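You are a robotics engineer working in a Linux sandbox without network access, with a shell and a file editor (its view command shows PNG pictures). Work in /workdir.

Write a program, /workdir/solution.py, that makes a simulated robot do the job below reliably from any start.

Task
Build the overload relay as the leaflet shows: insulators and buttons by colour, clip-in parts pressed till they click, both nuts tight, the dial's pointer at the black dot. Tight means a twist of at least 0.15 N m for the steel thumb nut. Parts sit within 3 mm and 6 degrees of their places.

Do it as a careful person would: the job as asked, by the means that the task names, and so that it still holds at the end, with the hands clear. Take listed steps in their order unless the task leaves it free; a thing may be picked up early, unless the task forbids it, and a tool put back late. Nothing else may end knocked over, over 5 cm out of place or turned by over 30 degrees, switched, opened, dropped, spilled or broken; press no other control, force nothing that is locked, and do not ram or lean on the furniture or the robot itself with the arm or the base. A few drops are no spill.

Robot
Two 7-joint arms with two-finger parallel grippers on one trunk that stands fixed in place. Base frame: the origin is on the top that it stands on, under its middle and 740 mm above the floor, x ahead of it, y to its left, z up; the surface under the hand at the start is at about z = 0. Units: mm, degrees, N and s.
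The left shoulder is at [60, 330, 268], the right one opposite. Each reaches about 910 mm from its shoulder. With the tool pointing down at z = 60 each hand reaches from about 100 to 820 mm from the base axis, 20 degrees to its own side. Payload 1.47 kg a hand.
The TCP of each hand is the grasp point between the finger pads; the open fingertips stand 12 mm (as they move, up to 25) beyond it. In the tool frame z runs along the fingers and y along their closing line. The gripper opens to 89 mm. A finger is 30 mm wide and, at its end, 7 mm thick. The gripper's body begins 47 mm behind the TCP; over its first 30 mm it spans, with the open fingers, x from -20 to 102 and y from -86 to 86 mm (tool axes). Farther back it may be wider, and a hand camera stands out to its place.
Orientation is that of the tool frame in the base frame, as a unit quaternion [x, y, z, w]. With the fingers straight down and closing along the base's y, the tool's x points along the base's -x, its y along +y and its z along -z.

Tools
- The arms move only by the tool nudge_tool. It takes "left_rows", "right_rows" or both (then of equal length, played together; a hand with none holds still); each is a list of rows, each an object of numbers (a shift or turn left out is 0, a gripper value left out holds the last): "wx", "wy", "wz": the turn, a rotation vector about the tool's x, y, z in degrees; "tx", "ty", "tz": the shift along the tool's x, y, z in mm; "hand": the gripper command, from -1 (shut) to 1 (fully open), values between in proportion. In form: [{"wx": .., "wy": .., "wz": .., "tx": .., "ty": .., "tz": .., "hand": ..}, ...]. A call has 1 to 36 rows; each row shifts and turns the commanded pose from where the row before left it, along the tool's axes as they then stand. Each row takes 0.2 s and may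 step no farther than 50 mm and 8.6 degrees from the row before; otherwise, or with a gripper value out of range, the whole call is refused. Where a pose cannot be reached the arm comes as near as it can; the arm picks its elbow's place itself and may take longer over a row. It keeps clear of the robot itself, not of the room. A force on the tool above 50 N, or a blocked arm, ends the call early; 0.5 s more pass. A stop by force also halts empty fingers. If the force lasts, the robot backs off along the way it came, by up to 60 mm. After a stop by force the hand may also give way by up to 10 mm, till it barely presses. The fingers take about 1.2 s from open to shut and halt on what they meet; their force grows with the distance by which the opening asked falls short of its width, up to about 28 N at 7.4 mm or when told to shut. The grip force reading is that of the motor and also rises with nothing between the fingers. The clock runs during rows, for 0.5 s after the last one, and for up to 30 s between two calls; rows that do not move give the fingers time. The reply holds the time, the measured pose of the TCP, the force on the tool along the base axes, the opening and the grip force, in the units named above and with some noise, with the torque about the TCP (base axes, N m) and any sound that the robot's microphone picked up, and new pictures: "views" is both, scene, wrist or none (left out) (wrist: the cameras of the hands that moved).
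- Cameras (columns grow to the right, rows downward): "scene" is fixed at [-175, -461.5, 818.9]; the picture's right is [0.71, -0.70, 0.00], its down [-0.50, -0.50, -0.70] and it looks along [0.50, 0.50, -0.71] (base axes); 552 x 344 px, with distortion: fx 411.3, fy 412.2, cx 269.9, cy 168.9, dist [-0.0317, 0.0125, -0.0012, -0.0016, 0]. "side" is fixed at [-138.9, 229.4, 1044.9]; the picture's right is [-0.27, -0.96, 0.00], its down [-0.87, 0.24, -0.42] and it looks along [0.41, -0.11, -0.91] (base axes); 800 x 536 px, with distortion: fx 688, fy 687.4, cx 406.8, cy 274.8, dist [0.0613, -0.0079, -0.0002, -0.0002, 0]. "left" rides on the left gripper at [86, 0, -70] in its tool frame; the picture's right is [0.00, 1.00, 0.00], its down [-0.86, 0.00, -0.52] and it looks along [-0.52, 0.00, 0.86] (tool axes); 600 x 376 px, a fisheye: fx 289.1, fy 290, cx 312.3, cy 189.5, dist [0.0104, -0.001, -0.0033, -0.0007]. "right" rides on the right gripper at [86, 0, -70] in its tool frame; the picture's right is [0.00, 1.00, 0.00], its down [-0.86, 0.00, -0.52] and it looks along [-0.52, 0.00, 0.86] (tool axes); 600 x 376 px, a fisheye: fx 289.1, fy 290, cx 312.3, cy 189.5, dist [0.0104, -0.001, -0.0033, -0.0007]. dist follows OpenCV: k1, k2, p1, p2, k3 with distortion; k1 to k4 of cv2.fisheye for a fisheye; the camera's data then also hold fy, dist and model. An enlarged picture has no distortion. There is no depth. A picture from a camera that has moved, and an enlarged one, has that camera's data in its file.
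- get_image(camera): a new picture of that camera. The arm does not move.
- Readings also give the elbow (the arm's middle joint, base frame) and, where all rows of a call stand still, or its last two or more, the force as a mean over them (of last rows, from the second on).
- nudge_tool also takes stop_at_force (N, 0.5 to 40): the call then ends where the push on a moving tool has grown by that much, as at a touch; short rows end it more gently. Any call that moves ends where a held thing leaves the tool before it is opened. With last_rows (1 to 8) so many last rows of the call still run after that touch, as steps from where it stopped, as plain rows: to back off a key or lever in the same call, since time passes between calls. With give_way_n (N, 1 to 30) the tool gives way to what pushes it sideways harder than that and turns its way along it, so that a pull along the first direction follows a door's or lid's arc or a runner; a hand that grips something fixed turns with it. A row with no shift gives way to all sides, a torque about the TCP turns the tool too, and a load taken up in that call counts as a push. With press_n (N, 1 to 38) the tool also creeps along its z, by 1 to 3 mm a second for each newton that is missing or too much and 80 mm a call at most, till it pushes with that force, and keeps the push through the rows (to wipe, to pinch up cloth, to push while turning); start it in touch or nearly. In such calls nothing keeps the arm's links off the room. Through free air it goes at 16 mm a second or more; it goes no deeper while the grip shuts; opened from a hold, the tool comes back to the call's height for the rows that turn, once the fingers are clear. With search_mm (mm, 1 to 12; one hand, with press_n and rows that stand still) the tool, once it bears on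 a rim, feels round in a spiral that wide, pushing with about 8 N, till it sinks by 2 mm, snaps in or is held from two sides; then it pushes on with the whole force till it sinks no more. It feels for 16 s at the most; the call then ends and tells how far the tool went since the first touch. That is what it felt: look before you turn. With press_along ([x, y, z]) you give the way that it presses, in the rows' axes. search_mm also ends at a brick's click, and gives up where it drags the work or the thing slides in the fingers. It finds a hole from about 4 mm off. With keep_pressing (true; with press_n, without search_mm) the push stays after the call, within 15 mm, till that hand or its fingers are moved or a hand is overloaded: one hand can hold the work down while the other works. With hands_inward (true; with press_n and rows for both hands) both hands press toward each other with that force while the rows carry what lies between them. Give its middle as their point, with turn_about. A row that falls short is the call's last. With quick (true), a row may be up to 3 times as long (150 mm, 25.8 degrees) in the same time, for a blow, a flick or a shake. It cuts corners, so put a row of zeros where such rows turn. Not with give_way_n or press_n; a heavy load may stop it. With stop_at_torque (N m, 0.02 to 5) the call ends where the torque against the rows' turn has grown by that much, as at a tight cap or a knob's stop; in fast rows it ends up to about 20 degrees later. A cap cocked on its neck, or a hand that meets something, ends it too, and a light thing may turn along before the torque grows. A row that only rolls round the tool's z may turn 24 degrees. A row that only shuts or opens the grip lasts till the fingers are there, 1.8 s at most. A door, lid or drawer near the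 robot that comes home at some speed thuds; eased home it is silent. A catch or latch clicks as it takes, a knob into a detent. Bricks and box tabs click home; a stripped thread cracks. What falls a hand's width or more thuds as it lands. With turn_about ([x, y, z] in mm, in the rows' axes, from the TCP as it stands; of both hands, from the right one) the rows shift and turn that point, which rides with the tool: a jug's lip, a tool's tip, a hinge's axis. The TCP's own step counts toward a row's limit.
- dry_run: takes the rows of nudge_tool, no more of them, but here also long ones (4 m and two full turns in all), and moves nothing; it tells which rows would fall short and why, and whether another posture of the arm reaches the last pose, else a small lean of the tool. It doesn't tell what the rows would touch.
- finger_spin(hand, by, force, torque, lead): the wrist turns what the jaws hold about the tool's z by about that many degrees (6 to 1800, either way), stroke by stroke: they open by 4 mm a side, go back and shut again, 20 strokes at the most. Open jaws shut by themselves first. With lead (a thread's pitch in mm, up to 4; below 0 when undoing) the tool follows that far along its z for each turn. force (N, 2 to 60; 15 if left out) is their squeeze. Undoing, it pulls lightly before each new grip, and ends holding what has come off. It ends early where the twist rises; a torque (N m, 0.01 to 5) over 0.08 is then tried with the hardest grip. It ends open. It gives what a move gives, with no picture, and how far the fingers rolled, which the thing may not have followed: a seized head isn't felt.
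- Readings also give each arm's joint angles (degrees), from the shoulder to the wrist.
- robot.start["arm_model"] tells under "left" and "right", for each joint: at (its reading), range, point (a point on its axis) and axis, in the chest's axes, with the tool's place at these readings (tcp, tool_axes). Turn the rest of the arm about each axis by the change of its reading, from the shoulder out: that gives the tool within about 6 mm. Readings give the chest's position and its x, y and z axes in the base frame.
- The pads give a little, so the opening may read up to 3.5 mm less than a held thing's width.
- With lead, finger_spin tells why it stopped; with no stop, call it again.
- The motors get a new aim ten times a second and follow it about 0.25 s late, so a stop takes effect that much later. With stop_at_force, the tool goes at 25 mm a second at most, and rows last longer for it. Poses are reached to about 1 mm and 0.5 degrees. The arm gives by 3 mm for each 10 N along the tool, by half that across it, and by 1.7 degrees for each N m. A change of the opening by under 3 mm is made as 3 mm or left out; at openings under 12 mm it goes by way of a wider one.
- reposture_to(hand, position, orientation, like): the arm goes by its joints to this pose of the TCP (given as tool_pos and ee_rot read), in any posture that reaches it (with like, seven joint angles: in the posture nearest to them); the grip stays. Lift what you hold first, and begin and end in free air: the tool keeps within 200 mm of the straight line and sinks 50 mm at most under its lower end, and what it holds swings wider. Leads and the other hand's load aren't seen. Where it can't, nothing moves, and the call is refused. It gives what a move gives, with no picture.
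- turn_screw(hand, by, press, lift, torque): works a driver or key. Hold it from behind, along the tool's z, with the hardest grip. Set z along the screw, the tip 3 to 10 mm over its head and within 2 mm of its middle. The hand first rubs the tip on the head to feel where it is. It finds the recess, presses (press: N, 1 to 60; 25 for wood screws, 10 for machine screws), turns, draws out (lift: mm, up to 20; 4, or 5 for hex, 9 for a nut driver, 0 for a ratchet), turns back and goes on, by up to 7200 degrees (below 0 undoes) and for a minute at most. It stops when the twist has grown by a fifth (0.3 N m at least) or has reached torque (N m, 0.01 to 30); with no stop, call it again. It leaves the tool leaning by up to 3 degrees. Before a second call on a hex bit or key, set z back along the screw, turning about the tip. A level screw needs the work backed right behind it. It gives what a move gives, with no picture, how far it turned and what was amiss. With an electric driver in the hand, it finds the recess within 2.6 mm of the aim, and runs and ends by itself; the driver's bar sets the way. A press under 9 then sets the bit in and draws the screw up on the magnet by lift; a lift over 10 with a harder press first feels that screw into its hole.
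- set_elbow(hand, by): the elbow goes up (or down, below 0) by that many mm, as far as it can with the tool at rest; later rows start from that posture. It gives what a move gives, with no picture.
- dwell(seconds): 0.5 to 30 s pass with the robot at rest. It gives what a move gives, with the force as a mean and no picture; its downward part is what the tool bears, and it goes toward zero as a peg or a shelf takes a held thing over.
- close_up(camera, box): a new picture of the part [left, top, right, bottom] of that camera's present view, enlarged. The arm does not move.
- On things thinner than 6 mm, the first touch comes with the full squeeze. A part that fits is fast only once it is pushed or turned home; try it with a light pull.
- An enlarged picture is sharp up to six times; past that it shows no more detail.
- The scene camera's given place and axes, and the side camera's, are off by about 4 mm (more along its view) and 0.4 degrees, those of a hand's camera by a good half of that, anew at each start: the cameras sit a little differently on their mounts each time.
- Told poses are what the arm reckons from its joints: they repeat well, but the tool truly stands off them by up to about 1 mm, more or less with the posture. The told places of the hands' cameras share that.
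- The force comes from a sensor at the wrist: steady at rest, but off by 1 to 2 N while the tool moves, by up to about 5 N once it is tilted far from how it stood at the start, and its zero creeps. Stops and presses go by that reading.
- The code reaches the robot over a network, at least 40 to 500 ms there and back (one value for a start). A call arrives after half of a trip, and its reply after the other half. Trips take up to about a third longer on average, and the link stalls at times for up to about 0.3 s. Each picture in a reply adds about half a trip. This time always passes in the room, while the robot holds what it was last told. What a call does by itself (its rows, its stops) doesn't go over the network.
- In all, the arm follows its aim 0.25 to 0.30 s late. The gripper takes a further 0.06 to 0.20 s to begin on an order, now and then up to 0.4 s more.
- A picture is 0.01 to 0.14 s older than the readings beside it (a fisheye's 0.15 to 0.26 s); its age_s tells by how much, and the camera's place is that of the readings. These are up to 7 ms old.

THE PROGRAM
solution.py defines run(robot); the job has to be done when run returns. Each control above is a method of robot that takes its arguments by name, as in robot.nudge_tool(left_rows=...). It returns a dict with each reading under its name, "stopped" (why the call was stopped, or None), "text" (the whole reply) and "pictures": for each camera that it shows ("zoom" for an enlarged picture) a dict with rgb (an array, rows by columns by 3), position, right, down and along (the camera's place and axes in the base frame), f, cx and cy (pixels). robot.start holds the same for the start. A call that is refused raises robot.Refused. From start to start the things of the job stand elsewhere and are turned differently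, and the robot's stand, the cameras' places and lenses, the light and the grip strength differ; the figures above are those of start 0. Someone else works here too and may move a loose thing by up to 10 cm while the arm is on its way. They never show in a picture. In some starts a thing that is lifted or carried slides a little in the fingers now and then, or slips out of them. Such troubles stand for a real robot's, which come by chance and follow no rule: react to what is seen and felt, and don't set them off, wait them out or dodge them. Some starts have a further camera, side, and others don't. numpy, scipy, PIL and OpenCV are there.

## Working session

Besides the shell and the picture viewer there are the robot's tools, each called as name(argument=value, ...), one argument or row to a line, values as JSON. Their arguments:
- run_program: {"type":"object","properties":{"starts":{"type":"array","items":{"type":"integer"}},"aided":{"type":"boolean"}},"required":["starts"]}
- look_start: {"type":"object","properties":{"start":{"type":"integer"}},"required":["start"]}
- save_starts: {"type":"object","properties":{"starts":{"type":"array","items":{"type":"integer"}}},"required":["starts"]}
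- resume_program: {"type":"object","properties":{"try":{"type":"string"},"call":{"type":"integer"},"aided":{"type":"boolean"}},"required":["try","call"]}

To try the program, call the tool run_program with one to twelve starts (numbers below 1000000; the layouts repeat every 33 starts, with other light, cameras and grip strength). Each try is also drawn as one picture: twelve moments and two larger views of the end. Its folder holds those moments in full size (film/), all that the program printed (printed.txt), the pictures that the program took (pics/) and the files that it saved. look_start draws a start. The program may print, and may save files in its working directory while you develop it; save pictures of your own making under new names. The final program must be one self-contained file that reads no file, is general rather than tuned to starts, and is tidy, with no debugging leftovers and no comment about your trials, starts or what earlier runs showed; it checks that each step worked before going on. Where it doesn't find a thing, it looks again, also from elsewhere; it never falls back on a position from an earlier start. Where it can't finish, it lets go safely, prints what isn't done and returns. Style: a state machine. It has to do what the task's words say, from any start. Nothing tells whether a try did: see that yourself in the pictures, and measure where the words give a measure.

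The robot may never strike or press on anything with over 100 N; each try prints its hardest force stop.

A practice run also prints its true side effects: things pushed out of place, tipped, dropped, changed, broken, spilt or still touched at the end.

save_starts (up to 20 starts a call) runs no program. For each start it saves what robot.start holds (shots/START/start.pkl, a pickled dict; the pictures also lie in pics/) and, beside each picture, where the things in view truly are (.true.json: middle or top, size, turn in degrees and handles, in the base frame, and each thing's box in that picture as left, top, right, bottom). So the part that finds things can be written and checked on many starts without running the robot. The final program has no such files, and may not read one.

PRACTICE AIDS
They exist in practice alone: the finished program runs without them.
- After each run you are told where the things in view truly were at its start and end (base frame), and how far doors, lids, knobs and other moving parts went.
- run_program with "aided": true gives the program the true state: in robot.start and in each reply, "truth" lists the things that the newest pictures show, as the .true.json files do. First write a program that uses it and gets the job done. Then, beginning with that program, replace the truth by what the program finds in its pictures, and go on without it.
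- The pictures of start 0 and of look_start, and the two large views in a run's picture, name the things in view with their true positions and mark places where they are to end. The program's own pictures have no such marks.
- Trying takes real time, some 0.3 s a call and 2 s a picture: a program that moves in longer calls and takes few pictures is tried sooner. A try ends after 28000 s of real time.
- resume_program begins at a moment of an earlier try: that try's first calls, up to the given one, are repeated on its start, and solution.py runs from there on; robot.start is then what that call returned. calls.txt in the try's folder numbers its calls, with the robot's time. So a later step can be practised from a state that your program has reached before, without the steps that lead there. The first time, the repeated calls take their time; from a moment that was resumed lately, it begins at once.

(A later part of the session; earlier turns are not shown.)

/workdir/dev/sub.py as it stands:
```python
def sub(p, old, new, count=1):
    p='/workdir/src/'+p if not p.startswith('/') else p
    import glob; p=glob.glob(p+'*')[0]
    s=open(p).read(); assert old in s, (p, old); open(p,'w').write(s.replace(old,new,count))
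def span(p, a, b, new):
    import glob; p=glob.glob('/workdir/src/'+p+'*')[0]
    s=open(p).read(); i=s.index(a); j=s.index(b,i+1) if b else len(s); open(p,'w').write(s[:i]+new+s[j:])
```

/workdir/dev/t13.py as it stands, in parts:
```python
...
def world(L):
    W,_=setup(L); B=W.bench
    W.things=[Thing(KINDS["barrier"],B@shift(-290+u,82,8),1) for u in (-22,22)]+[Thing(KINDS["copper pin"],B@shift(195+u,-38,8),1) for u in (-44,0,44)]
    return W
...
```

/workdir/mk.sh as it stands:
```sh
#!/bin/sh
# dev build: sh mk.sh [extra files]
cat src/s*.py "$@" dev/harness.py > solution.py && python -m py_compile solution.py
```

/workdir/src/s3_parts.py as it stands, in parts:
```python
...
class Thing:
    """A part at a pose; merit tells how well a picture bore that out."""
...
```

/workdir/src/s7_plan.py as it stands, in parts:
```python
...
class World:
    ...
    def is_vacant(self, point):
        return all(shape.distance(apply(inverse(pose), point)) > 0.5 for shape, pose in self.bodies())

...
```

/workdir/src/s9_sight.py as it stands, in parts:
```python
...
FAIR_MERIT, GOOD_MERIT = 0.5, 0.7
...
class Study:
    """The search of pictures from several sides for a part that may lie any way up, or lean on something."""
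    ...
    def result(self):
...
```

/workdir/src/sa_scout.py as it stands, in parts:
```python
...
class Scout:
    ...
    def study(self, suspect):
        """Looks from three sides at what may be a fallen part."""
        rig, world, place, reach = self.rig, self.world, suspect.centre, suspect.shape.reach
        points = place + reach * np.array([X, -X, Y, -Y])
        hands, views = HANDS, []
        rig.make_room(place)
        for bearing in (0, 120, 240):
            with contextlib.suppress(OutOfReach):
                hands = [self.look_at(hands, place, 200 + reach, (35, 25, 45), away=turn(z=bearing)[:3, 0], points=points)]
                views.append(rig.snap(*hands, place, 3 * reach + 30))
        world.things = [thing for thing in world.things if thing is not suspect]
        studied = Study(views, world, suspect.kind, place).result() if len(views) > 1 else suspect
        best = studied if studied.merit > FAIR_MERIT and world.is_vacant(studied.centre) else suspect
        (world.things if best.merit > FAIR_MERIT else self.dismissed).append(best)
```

```bash
cd /workdir && cat src/s1_geom.py src/s2_shape.py src/s4_vision.py src/s6_arm.py; cat dev/e6.py dev/harness.py
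```

```text
"""Builds the overload relay of the leaflet with two arms.

The hand cameras are calibrated on the fixture, the parts are found by fitting their
shapes to the pictures, and a state machine takes each part from the table to its seat.
"""
import contextlib
import copy
import enum
import itertools

import cv2
import numpy as np
from scipy.optimize import least_squares
from scipy.spatial.transform import Rotation

HANDS = ("left", "right")
X, Y, Z = np.eye(3)


# ---------------------------------------------------------------------------------------
# Geometry. A pose is a 4 x 4 matrix; lengths are in mm and angles in degrees.
# ---------------------------------------------------------------------------------------

def unit(v):
    v = np.asarray(v, float)
    return v / np.maximum(np.linalg.norm(v, axis=-1, keepdims=True), 1e-12)


def dots(a, b):
    return np.einsum("...i,...i->...", a, b)


def wrap(angle):
    return (angle + 180.0) % 360.0 - 180.0


def shift(x=0.0, y=0.0, z=0.0):
    pose = np.eye(4)
    pose[:3, 3] = x, y, z
    return pose


def turn(x=0.0, y=0.0, z=0.0):
    """The pose that turns by a rotation vector."""
    pose = np.eye(4)
    pose[:3, :3] = cv2.Rodrigues(np.radians([x, y, z]))[0]
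    return pose


def step(six):
    return shift(*six[:3]) @ turn(*six[3:])


def inverse(pose):
    out = np.eye(4)
    out[:3, :3] = pose[:3, :3].T
    out[:3, 3] = -pose[:3, :3].T @ pose[:3, 3]
    return out


def apply(pose, points):
    return np.asarray(points, float) @ pose[:3, :3].T + pose[:3, 3]


def turn_of(pose):
    return Rotation.from_matrix(pose[:3, :3]).as_rotvec(degrees=True)


def apart(a, b):
    """The distance and the angle between two poses."""
    cosine = (np.sum(a[:3, :3] * b[:3, :3]) - 1) / 2
    return np.linalg.norm(a[:3, 3] - b[:3, 3]), np.degrees(np.arccos(np.clip(cosine, -1, 1)))


def between(a, b, share):
    pose = a @ turn(*(share * turn_of(inverse(a) @ b)))
    pose[:3, 3] = a[:3, 3] + share * (b[:3, 3] - a[:3, 3])
    return pose


def heading(v):
    return np.degrees(np.arctan2(v[1], v[0]))


def angle_between(a, b):
    return np.degrees(np.arccos(np.clip(unit(a) @ unit(b), -1, 1)))


# ---------------------------------------------------------------------------------------
# Shapes: boxes and cylinders, with the edges that a camera sees of them
# ---------------------------------------------------------------------------------------

class Solid:
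    """A box or an upright cylinder with rounded edges. Of no height, it is a mark on a top or bottom face."""

    def __init__(self, is_round, size, heights, at, colour, rounding, edges):
        self.is_round, self.colour, self.rounding, self.edges = is_round, colour, rounding, edges
        self.centre = np.array([*at, np.mean(heights)], float)
        self.half = np.array([*size, heights[1] - heights[0]], float) / 2
        self.is_mark = self.half[2] == 0

    def shifted(self, offset):
        solid = copy.copy(self)
        solid.centre = self.centre + offset
        return solid

    def edge_samples(self, spacing):
        """Rows of point, tangent and the two normals that meet there, on the unrounded core."""
        half = np.maximum(self.half - self.rounding, 0)
        ends = (1,) if self.is_mark and "t" in self.edges else (1, -1)
        rows = []

        def along(length):
            count = max(2, int(round(2 * length / spacing)))
            return (np.arange(count) + 0.5) / count * 2 * length - length

        if self.is_round:
            count = max(10, int(2 * np.pi * half[0] / spacing))
            for end, angle in itertools.product(ends, (np.arange(count) + 0.5) * 2 * np.pi / count):
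                out = np.array([np.cos(angle), np.sin(angle), 0])
                if ("t" if end > 0 else "b") in self.edges:
                    rows.append((out * half[0] + end * half[2] * Z, np.cross(Z, out), end * Z, out))
            if "s" in self.edges and not self.is_mark:
                rows += [(z * Z, side * Z, 0 * Z, 0 * Z) for z in along(half[2]) for side in (1, -1)]
        else:
            for end, side, (a, b) in itertools.product(ends, (1, -1), ((X, Y), (Y, X))):
                if ("t" if end > 0 else "b") in self.edges:
                    rows += [(s * a + half * (side * b + end * Z), a, end * Z, side * b) for s in along(half @ a)]
            if "s" in self.edges and not self.is_mark:
                for i, j in itertools.product((1, -1), (1, -1)):
                    rows += [(half * (i, j, 0) + z * Z, Z, i * X, j * Y) for z in along(half[2])]
        rows = np.array(rows, float).reshape(-1, 4, 3)
        rows[:, 0] += self.centre
        return rows

    def entry(self, eye, rays, shrink=0.0):
        """Where each ray from the eye enters the solid, in lengths of the ray; inf if it misses."""
        start, half = eye - self.centre, np.maximum(self.half - shrink, 0.01)
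        rays = np.where(np.abs(rays) < 1e-9, 1e-9, rays)
        low, high = (-half - start) / rays, (half - start) / rays
        near, far = np.minimum(low, high), np.maximum(low, high)
        if self.is_round:
            a = rays[:, 0] ** 2 + rays[:, 1] ** 2
            b = rays[:, :2] @ start[:2]
            square = b * b - a * (start[:2] @ start[:2] - half[0] ** 2)
            root = np.sqrt(np.maximum(square, 0))
            near, far = np.maximum((-b - root) / a, near[:, 2]), np.minimum((-b + root) / a, far[:, 2])
        else:
            near, far = near.max(1), far.min(1)
        return np.where((near < far) & (far > 0), near, np.inf)

    def distance(self, points):
        """How far points lie outside the solid (below 0: inside)."""
        q = np.abs(points - self.centre)
        if self.is_round:
            q = np.stack([np.hypot(q[..., 0], q[..., 1]), q[..., 2]], -1) - self.half[1:]
        else:
            q = q - self.half
        return np.linalg.norm(np.maximum(q, 0), axis=-1) + np.minimum(q.max(-1), 0)


def box(width, depth, z0, z1, colour=None, at=(0, 0), rounding=0.0, edges="tbs"):
    """edges tells which are looked for in pictures: those of the top, the bottom, the sides."""
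    return Solid(False, (width, depth), (z0, z1), at, colour, rounding, edges)


def cylinder(diameter, z0, z1, colour=None, at=(0, 0), rounding=0.0, edges="tbs"):
    return Solid(True, (diameter, diameter), (z0, z1), at, colour, rounding, edges)


class Shape:
    """Solids joined to one thing; leeway is how much more room than its size it is given."""

    def __init__(self, solids, spacing=2.0, leeway=0.0):
        self.solids, self.leeway = solids, leeway
        self.bodies = [s for s in solids if not s.is_mark]
        samples = [s.edge_samples(spacing) for s in solids]
        self.owner = np.concatenate([np.full(len(rows), k) for k, rows in enumerate(samples)]).astype(int)
        self.point, self.tangent, self.first, self.second = np.concatenate(samples).transpose(1, 0, 2)
        self.is_flank = ~self.first.any(1)
        self.is_mark = np.array([s.is_mark for s in solids])[self.owner]
        self.radius = np.where(self.is_flank, np.array([s.half[0] for s in solids])[self.owner],
                               np.array([s.rounding for s in solids])[self.owner])
        self.low = np.min([s.centre - s.half for s in solids], 0)
        self.high = np.max([s.centre + s.half for s in solids], 0)
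        self.corners = np.array(list(itertools.product(*zip(self.low, self.high))))
        self.centre = (self.low + self.high) / 2
        self.reach = np.linalg.norm(self.high - self.low) / 2

    def outline(self, eye):
        """The edge points that face an eye, and their numbers."""
        sight = unit(self.point - eye)
        facing = -np.stack([dots(self.first, sight), dots(self.second, sight)])
        across = unit(np.cross(self.tangent, sight))
        middle = unit(self.first + self.second)
        across[dots(across, middle) < 0] *= -1
        rim = (facing.max(0) > 0) & (facing.min(0) < 0.02)
        crease = (facing.min(0) > 0.15) & (self.radius < 0.45)
        keep = np.where(self.is_mark, facing[0] > 0.2, rim | crease | self.is_flank)
        keep &= np.abs(dots(self.tangent, sight)) < 0.95
        points = self.point + self.radius[:, None] * np.where(crease[:, None], middle, across)
        return points[keep], np.flatnonzero(keep)

    def hides(self, eye, points, grow=0.0):
        rays = points - eye
        hidden = np.zeros(len(points), bool)
        for solid in self.bodies:
            hidden |= solid.entry(eye, rays, 0.1 + 0.45 * solid.rounding - grow) < 1
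        return hidden

    def first_hit(self, eye, points):
        """The number of the solid that an eye sees toward each point; -1 where it sees none."""
        rays = points - eye
        depths = np.array([s.entry(eye, rays, 0.15 * s.rounding) for s in self.solids])
        return np.where(np.isfinite(depths.min(0)), depths.argmin(0), -1)

    def distance(self, points):
        return np.min([s.distance(points) for s in self.bodies], 0)

    def lowest(self, pose):
        """The height of its lowest point."""
        up = pose[2, :3]
        depths = [s.half[0] * np.hypot(*up[:2]) + s.half[2] * abs(up[2]) if s.is_round else s.half @ np.abs(up)
                  for s in self.bodies]
        return pose[2, 3] + min(s.centre @ up - depth for s, depth in zip(self.bodies, depths))

    def balls(self):
        """Rows of centre and radius that roughly fill its bounding box."""
        radius = max(5.0, np.min(self.high - self.low) / 2)
        inner = np.maximum((self.high - self.low) / 2 - 0.7 * radius, 0)
        axes = [np.linspace(-h, h, int(1.5 * h / radius) + 2) for h in inner]
        return np.array([(*(self.centre + p), radius) for p in itertools.product(*axes)])


# ---------------------------------------------------------------------------------------
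# Pictures, and fitting shapes to their edges
# ---------------------------------------------------------------------------------------

class View:
    """A picture with its camera. A hand camera's place is corrected by its mount's error."""

    def __init__(self, picture, tool, mount=None):
        self.rgb = picture["rgb"]
        self.size = np.array(self.rgb.shape[1::-1])
        self.focal = np.array([picture["f"], picture.get("fy", picture["f"])])
        self.principal = np.array([picture["cx"], picture["cy"]]) - 0.5
        self.model, self.dist = picture.get("model"), picture.get("dist")
        self.tool, self.white, self.hands, self.arm_balls = tool, np.ones(3), [], np.zeros((0, 4))
        self.told = shift(*picture["position"])
        axes = np.array([picture["right"], picture["down"], picture["along"]]).T
        self.told[:3, :3] = Rotation.from_matrix(axes).as_matrix()
        self.camera = self.told if mount is None else self.corrected(mount)
        self.tone = cv2.GaussianBlur(np.sqrt(self.rgb.astype(np.float32) + 12), (0, 0), 0.8)

    def corrected(self, mount):
        axes = self.tool[:3, :3]
        camera = turn(*(axes @ mount[3:])) @ self.told
        camera[:3, 3] = self.told[:3, 3] + axes @ mount[:3]
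        return camera

    @property
    def eye(self):
        return self.camera[:3, 3]

    def project(self, points, camera=None):
        v = apply(inverse(self.camera if camera is None else camera), points)
        if self.model == "fisheye":
            theta = np.arctan2(np.hypot(v[..., 0], v[..., 1]), v[..., 2])[..., None]
            square = np.minimum(theta, 1.4) ** 2
            flat = unit(v[..., :2]) * theta * np.polyval([*self.dist[::-1], 1], square)
        else:
            flat = v[..., :2] / np.maximum(v[..., 2:], 1.0)
        return flat * self.focal + self.principal

    def rays(self, pixels):
        flat = (np.asarray(pixels, float) - self.principal) / self.focal
        return np.concatenate([flat, np.ones_like(flat[..., :1])], -1) @ self.camera[:3, :3].T

    def on_level(self, pixels, height):
        rays = self.rays(pixels)
        return self.eye + rays * ((height - self.eye[2]) / np.minimum(rays[..., 2:], -1e-3))

    def scale_at(self, point):
        """Pixels per mm."""
        return self.focal[0] / max((point - self.eye) @ self.camera[:3, 2], 20)

    def inside(self, pixels, border=2):
        return np.all((pixels >= border) & (pixels <= self.size - 1 - border), -1)

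    def hidden(self, points, blockers):
        return behind_balls(self.eye, points, self.arm_balls) | behind_bodies(self.eye, points, [*blockers, *self.hands])

    def edges(self, shape, pose, most=2000):
        """The edge points that a shape shows (in its own frame), their numbers, pixels and normals."""
        eye = apply(inverse(pose), self.eye)
        points, numbers = (rows[::len(rows) // most + 1] for rows in shape.outline(eye))
        keep = ~shape.hides(eye, points + shape.is_mark[numbers, None] * shape.first[numbers])
        points, numbers = points[keep], numbers[keep]
        pixels, ahead = self.project(apply(pose, [points, points + 0.2 * shape.tangent[numbers]]))
        return points, numbers, pixels, unit(ahead - pixels)[:, ::-1] * (1, -1)

    def visible_edges(self, shape, pose, blockers=()):
        points, _, pixels, _ = edges = self.edges(shape, pose)
        keep = self.inside(pixels, 4) & ~self.hidden(apply(pose, points), blockers)
        return [rows[keep] for rows in edges]

    def slopes(self, pixels, normals, span):
        """The contrast across edges, at whole pixels from -span to span along their normals."""
        offsets = np.arange(-span - 1, span + 2)
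        grid = (pixels[:, None] + offsets[:, None] * normals[:, None]).astype(np.float32)
        sideways = (normals[:, None, ::-1] * (1, -1)).astype(np.float32)
        tone = sum(cv2.remap(self.tone, grid + k * sideways, None, cv2.INTER_LINEAR,
                             borderMode=cv2.BORDER_REPLICATE) for k in (-1.5, 0, 1.5)) / 3
        return np.linalg.norm(tone[:, 2:] - tone[:, :-2], axis=2) / 2

    def nearest_edges(self, pixels, normals, span):
        """For each point: how far along its normal the picture has an edge, and how surely."""
        slope = self.slopes(pixels, normals, span + 1)
        before, here, after = slope[:, :-2], slope[:, 1:-1], slope[:, 2:]
        offsets = np.arange(-span, span + 1)
        merit = np.where((here >= before) & (here > after), here / (here + 0.35), 0)
        best = np.argmax(merit * np.exp(-0.6 * (offsets / span) ** 2), 1)
        rows = np.arange(len(best))
        a, b, c = before[rows, best], here[rows, best], after[rows, best]
        fine = np.clip(0.5 * (c - a) / np.maximum(2 * b - a - c, 1e-6), -0.5, 0.5)
        return offsets[best] + fine, np.clip((b - 0.08) / 0.2, 0, 1) * (merit[rows, best] > 0)


class Match:
    """Edge points of a shape, paired with the nearest edges of one picture."""

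    def __init__(self, view, shape, pose, blockers, reach):
        self.view = view
        self.points, self.numbers, pixels, self.normals = view.visible_edges(shape, pose, blockers)
        self.scale = view.scale_at(apply(pose, shape.centre))
        self.span = int(np.clip(np.ceil(reach * self.scale), 2, 50))
        self.offsets = self.trust = np.zeros(0)
        if len(pixels):
            self.offsets, self.trust = view.nearest_edges(pixels, self.normals, self.span)
        self.found = pixels + self.offsets[:, None] * self.normals

    def misfit(self, pose, camera=None):
        return dots(self.view.project(apply(pose, self.points), camera) - self.found, self.normals)


def robust_solve(misfit, start, matches, slack=1.0):
    """Gauss-Newton with Tukey weights, for unknowns that are expected within 1 of zero."""
    trust = np.concatenate([m.trust for m in matches])
    limit = np.concatenate([np.full(len(m.trust), slack * m.span) for m in matches])
    base = misfit(start)
    slope = np.stack([(misfit(start + 0.01 * e) - base) / 0.01 for e in np.eye(len(start))], 1)
    change = np.zeros(len(start))
    for tighten in (2.0, 1.2, 0.8, 0.6, 0.6):
        ratio = (base + slope @ change) / (limit * tighten)
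        weight = trust * np.maximum(1 - ratio ** 2, 0) ** 2 / (0.5 * limit) ** 2
        normal = (slope.T * weight) @ slope + np.eye(len(start))
        change = -np.linalg.solve(normal, (slope.T * weight) @ base + start)
    return start + change


# ---------------------------------------------------------------------------------------
# The arms: kinematics and the balls that stand for their links
# ---------------------------------------------------------------------------------------

# Link, then centre and radius; of the right arm from its shoulder, with all joints at zero.
LINK_BALLS = np.array([
    (0, 0, 0, -215, 50), (0, 0, 0, -150, 48), (1, 0, 0, -88, 50), (1, 0, 0, -10, 54),
    (2, 0, 70, -5, 48), (2, 0, 85, 50, 38), (2, 0, 68, 108, 50), (2, 0, 5, 112, 52), (2, 3, 0, 185, 45),
    (3, 20, 0, 245, 44), (3, 52, 20, 293, 44),
    (4, 52, -25, 293, 46), (4, 55, -66, 297, 43), (4, 15, -80, 337, 36), (4, -27, -60, 377, 46),
    (4, -27, -5, 382, 48), (4, -24, 0, 440, 44),
    (5, -24, 0, 480, 42), (5, -25, -35, 530, 34), (5, -25, -72, 580, 30), (5, -25, -58, 636, 44),
    (6, -25, 5, 638, 50), (6, -62, 0, 636, 48), (6, -100, 0, 632, 46), (6, -100, 0, 690, 44)], float)


class Arm:
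    def __init__(self, hand, start):
        model = start["arm_model"][hand]
        chest = shift(*start["chest position"])
        chest[:3, :3] = np.array(start["chest axes"]).T
        self.low, self.high = np.array(model["range"], float).T
        self.points = apply(chest, model["point"])
        self.axes = unit(np.array(model["axis"]) @ chest[:3, :3].T)
        tool = shift(*model["tcp"])
        tool[:3, :3] = Rotation.from_matrix(np.array(model["tool_axes"]).T).as_matrix()
        to_zero = self.links(-np.array([model["at"]]))[0]
        self.tool_at_zero = to_zero[7] @ chest @ tool
        self.points = np.array([apply(t, p) for t, p in zip(to_zero, self.points)])
        self.axes = np.array([t[:3, :3] @ a for t, a in zip(to_zero, self.axes)])
        self.shoulder = self.points[0]
        self.ball_link = LINK_BALLS[:, 0].astype(int)
        self.ball_centre = self.shoulder + LINK_BALLS[:, 1:4] * (1, -1 if hand == "left" else 1, 1)

    def links(self, postures):
        """For rows of joint angles: how the base and each of the seven links have moved."""
        angle = np.radians(postures)[..., None, None]
        skew = np.cross(np.eye(3), self.axes[:, None])
        joints = np.tile(np.eye(4), (len(postures), 8, 1, 1))
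        joints[:, 1:, :3, :3] += np.sin(angle) * skew + (1 - np.cos(angle)) * (skew @ skew)
        joints[:, 1:, :3, 3] = self.points - (joints[:, 1:, :3, :3] @ self.points[..., None])[..., 0]
        for k in range(2, 8):
            joints[:, k] = joints[:, k - 1] @ joints[:, k]
        return joints

    def tools(self, postures):
        return self.links(postures)[:, 7] @ self.tool_at_zero

    def balls(self, postures):
        links = self.links(postures)[:, self.ball_link]
        centres = (links[..., :3, :3] @ self.ball_centre[..., None])[..., 0] + links[..., :3, 3]
        return np.concatenate([centres, np.broadcast_to(LINK_BALLS[:, 4:], (*centres.shape[:2], 1))], -1)

    def alike(self, first, second):
        return np.abs(self.balls(first[None]) - self.balls(second[None])).max() < 35

    def solve(self, goals, seeds, settle=0.0, rounds=40):
        """Postures for tool poses, and which of them reach; settle draws the elbow upright."""
        postures = np.array(seeds, float)
        for count in range(rounds):
            links = self.links(postures)
            tools = links[:, 7] @ self.tool_at_zero
            offset = (goals[..., :3, 3] - tools[:, :3, 3]) / 300
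            twist = Rotation.from_matrix(goals[..., :3, :3] @ tools[:, :3, :3].transpose(0, 2, 1)).as_rotvec()
            error = np.concatenate([offset, twist], 1)
            axes = (links[:, :7, :3, :3] @ self.axes[..., None])[..., 0]
            points = (links[:, :7, :3, :3] @ self.points[..., None])[..., 0] + links[:, :7, :3, 3]
            slope = np.concatenate([np.cross(axes, tools[:, None, :3, 3] - points) / 300, axes], 2).transpose(0, 2, 1)
            wish = np.zeros_like(postures)
            if settle and count < rounds - 6:
                wish[:, 2] = -settle * postures[:, 2]
                wish += 0.5 * (np.clip(postures, self.low + 20, self.high - 20) - postures)
                wish = np.radians(wish)
            rest = error[..., None] - slope @ wish[..., None]
            gram = slope @ slope.transpose(0, 2, 1) + (1e-4 + 0.02 * dots(error, error))[:, None, None] * np.eye(6)
            change = np.degrees(wish + (slope.transpose(0, 2, 1) @ np.linalg.solve(gram, rest))[..., 0])
            change *= np.minimum(1, 35 / np.maximum(np.abs(change).max(1, keepdims=True), 1e-9))
            postures += change
            if settle:
                postures[:, ::2] = wrap(postures[:, ::2])
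                postures[:, 1::2] = np.clip(postures, self.low + 2, self.high - 2)[:, 1::2]
        within = np.all((postures > self.low + 1) & (postures < self.high - 1), 1)
        return postures, within & (np.linalg.norm(error, axis=1) < 2e-3)




def run(robot):
    B = Builder(robot)
    if not _STATE: return B.run()
    first = restore(B.rig, B.scout)
    B.jobs = B.jobs[first:]; B.is_oriented = True
    if _STATE.get("count"):
        choose = B.choose
        B.choose = lambda: State.DONE if len(JOBS) - len(B.jobs) >= first + _STATE["count"] else choose()
    B.run(State.CHOOSE)


# ---- development harness
import pickle as _pickle, time as _time, traceback as _tb, sys as _sys
np.set_printoptions(suppress=True, linewidth=170)
_LOG = {"calls": [], "views": []}
class _Recorder:
    def __init__(self, robot):
        self._robot = robot; self.start = robot.start; self.Refused = robot.Refused
    def __getattr__(self, name):
        def method(**k):
            t = _time.time()
            self._n = self.__dict__.get("_n", 0) + 1
            if self._n > 2400: raise SystemError("call cap")
            try: r = getattr(self._robot, name)(**k)
            except self.Refused as e:
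                print("REFUSED", name, e, np.round(k.get("like", 0))); _LOG.setdefault("refused", []).append((len(_LOG["calls"]), name, k)); raise
            _LOG["calls"].append((name, k, {a: b for a, b in r.items() if a != "pictures"}, _time.time() - t))
            if "zoom" in r.get("pictures", {}):
                _LOG["pic"] = {a: b for a, b in r["pictures"]["zoom"].items() if a != "rgb"}
            return r
        return method
_snap = Rig.snap
def _logged_snap(self, hand, *a, **k):
    v = _snap(self, hand, *a, **k)
    _LOG["views"].append(dict(call=len(_LOG["calls"]), pic=_LOG["pic"], hand=hand, tool=v.tool, gap=self.gap(hand), mount=self.mounts[hand].copy(),
                              balls=v.arm_balls, white=v.white, by=_sys._getframe(1).f_code.co_name, bench=self.world.bench,
                              things=[(t.name, t.pose) for t in self.world.things]))
    v.meta = _LOG["views"][-1]; v.meta["hands"] = [(self.gap(h), self.tool(h)) for h in HANDS]
    _LOG["leaflet"] = [p for _, p in self.world.leaflet]; _LOG["bench"] = self.world.bench; _LOG["mounts"] = self.mounts
    return v
Rig.snap = _logged_snap
_fit_pose = fit_pose
def fit_pose(views, shape, pose, *a, **k):
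    r = _fit_pose(views, shape, pose, *a, **k)
    name = next((k.name for k in KINDS.values() if k.shape is shape), "fixture")
    for v in views:
        v.meta.setdefault("fits", []).append((name, r[0], pose, r[1])); v.meta["camera"] = v.camera
    return r
def checkpoint(rig, tag):
    W = rig.world
    _LOG.setdefault("points", {})[len(_LOG["calls"])] = _pickle.dumps(dict(tag=tag, start=_LOG["start"], mounts=rig.mounts, whites=rig.whites, rests=rig.rests, bench=W.bench,
        leaflet=[p for _, p in W.leaflet], things=[(t.name, t.pose, t.merit, t.is_fitted) for t in W.things]))
    print("CHECKPOINT", tag)
def restore(rig, scout):
    S = _STATE; W = rig.world
    rig.mounts, rig.whites, rig.rests = S["mounts"], S["whites"], S["rests"]; scout.set_bench(S["bench"]); W.leaflet = [(LEAFLET, p) for p in S["leaflet"]]
    for n, p, m, f in S["things"]:
        W.things.append(Thing(KINDS[n], p, m)); W.things[-1].is_fitted = f
    rig.pause()
    return S["tag"]
_STATE = None
_print = print
def print(*a, **k):
    if str(a[0]).startswith(("Not done", "The relay")): _print(str(a[0])[:60])
    with open("log.txt", "a") as f: _print("[%d]" % len(_LOG["calls"]), *a, **k, file=f)
def say(*a):
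    print(*a); _print("[%d]" % len(_LOG["calls"]), *a)
_run = run
def run(robot):
    t = _time.time(); c = _time.process_time()
    rec = _Recorder(robot)
    if _STATE:
        _LOG["start"] = _STATE["start"]; _LOG["calls"] += [("old", {}, {}, 0)] * _STATE["call"]
        rec.start = dict(_LOG["start"], pictures={h: dict(p, rgb=np.zeros((376, 600, 3), np.uint8)) for h, p in _LOG["start"]["pictures"].items()})
    else:
        _LOG["start"] = dict(robot.start, truth=None, text=None, pictures={h: dict(robot.start["pictures"][h], rgb=None) for h in HANDS})
    try:
        _run(rec)
    except Exception:
        print(_tb.format_exc()); _print(_tb.format_exc()[-300:])
    finally:
        _pickle.dump(_LOG, open("log.pkl", "wb"))
        print("real %.0f s, cpu %.0f s, calls %d, pictures %d" % (_time.time() - t, _time.process_time() - c, len(_LOG["calls"]), len(_LOG["views"])))
```

```bash
cd /workdir && PYTHONPATH=dev python - <<'E'
from sub import *
sub('sa', '''        studied = Study(views, world, suspect.kind, place).result() if len(views) > 1 else suspect
        best = studied if studied.merit > FAIR_MERIT and world.is_vacant(studied.centre) else suspect
        (world.things if best.merit > FAIR_MERIT else self.dismissed).append(best)
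''', '''        if len(views) > 1:
            studied = Study(views, world, suspect.kind, place).result()
            if studied.merit > FAIR_MERIT and world.is_vacant(studied.centre):
                suspect = Thing(suspect.kind, studied.pose, max(suspect.merit, studied.merit + 0.1))
        (world.things if suspect.merit > FAIR_MERIT else self.dismissed).append(suspect)
''')
E
sh mk.sh dev/e6.py && cat sum.sh ev.sh; df -h /workdir | tail -1; du -sh runs
```

```text
#!/bin/sh
# sh sum.sh RUNNUMBER : troubles and outcome per start
for d in runs/$1_*; do echo "== $d"; grep -E "^\[[0-9]+\] ([A-Z_]+: |Not done|The relay|real |CHECKPOINT)|Error" $d/log.txt | awk '/CHECKPOINT/{j=$3;next}{print "j" j, $0}' | cut -c1-120 | head -${2:-14}; done
#!/bin/sh
# sh ev.sh RUNDIR from to : events
awk -v a=$2 -v b=$3 '{c=substr($1,2)+0} c>=a && c<=b' runs/$1/log.txt | grep -vE "text:|CHECKPOINT|gap |in hand|seen |calib|dropped on|fixture (left|right)|REFUSED|offered|forces" | sed -E 's/^(\[[0-9]+\] pick[^[]*)\[.*/\1/; s/ +/ /g' | cut -c1-110
/dev/vda        252G  8.2G   73G  11% /
6.5G	runs
```

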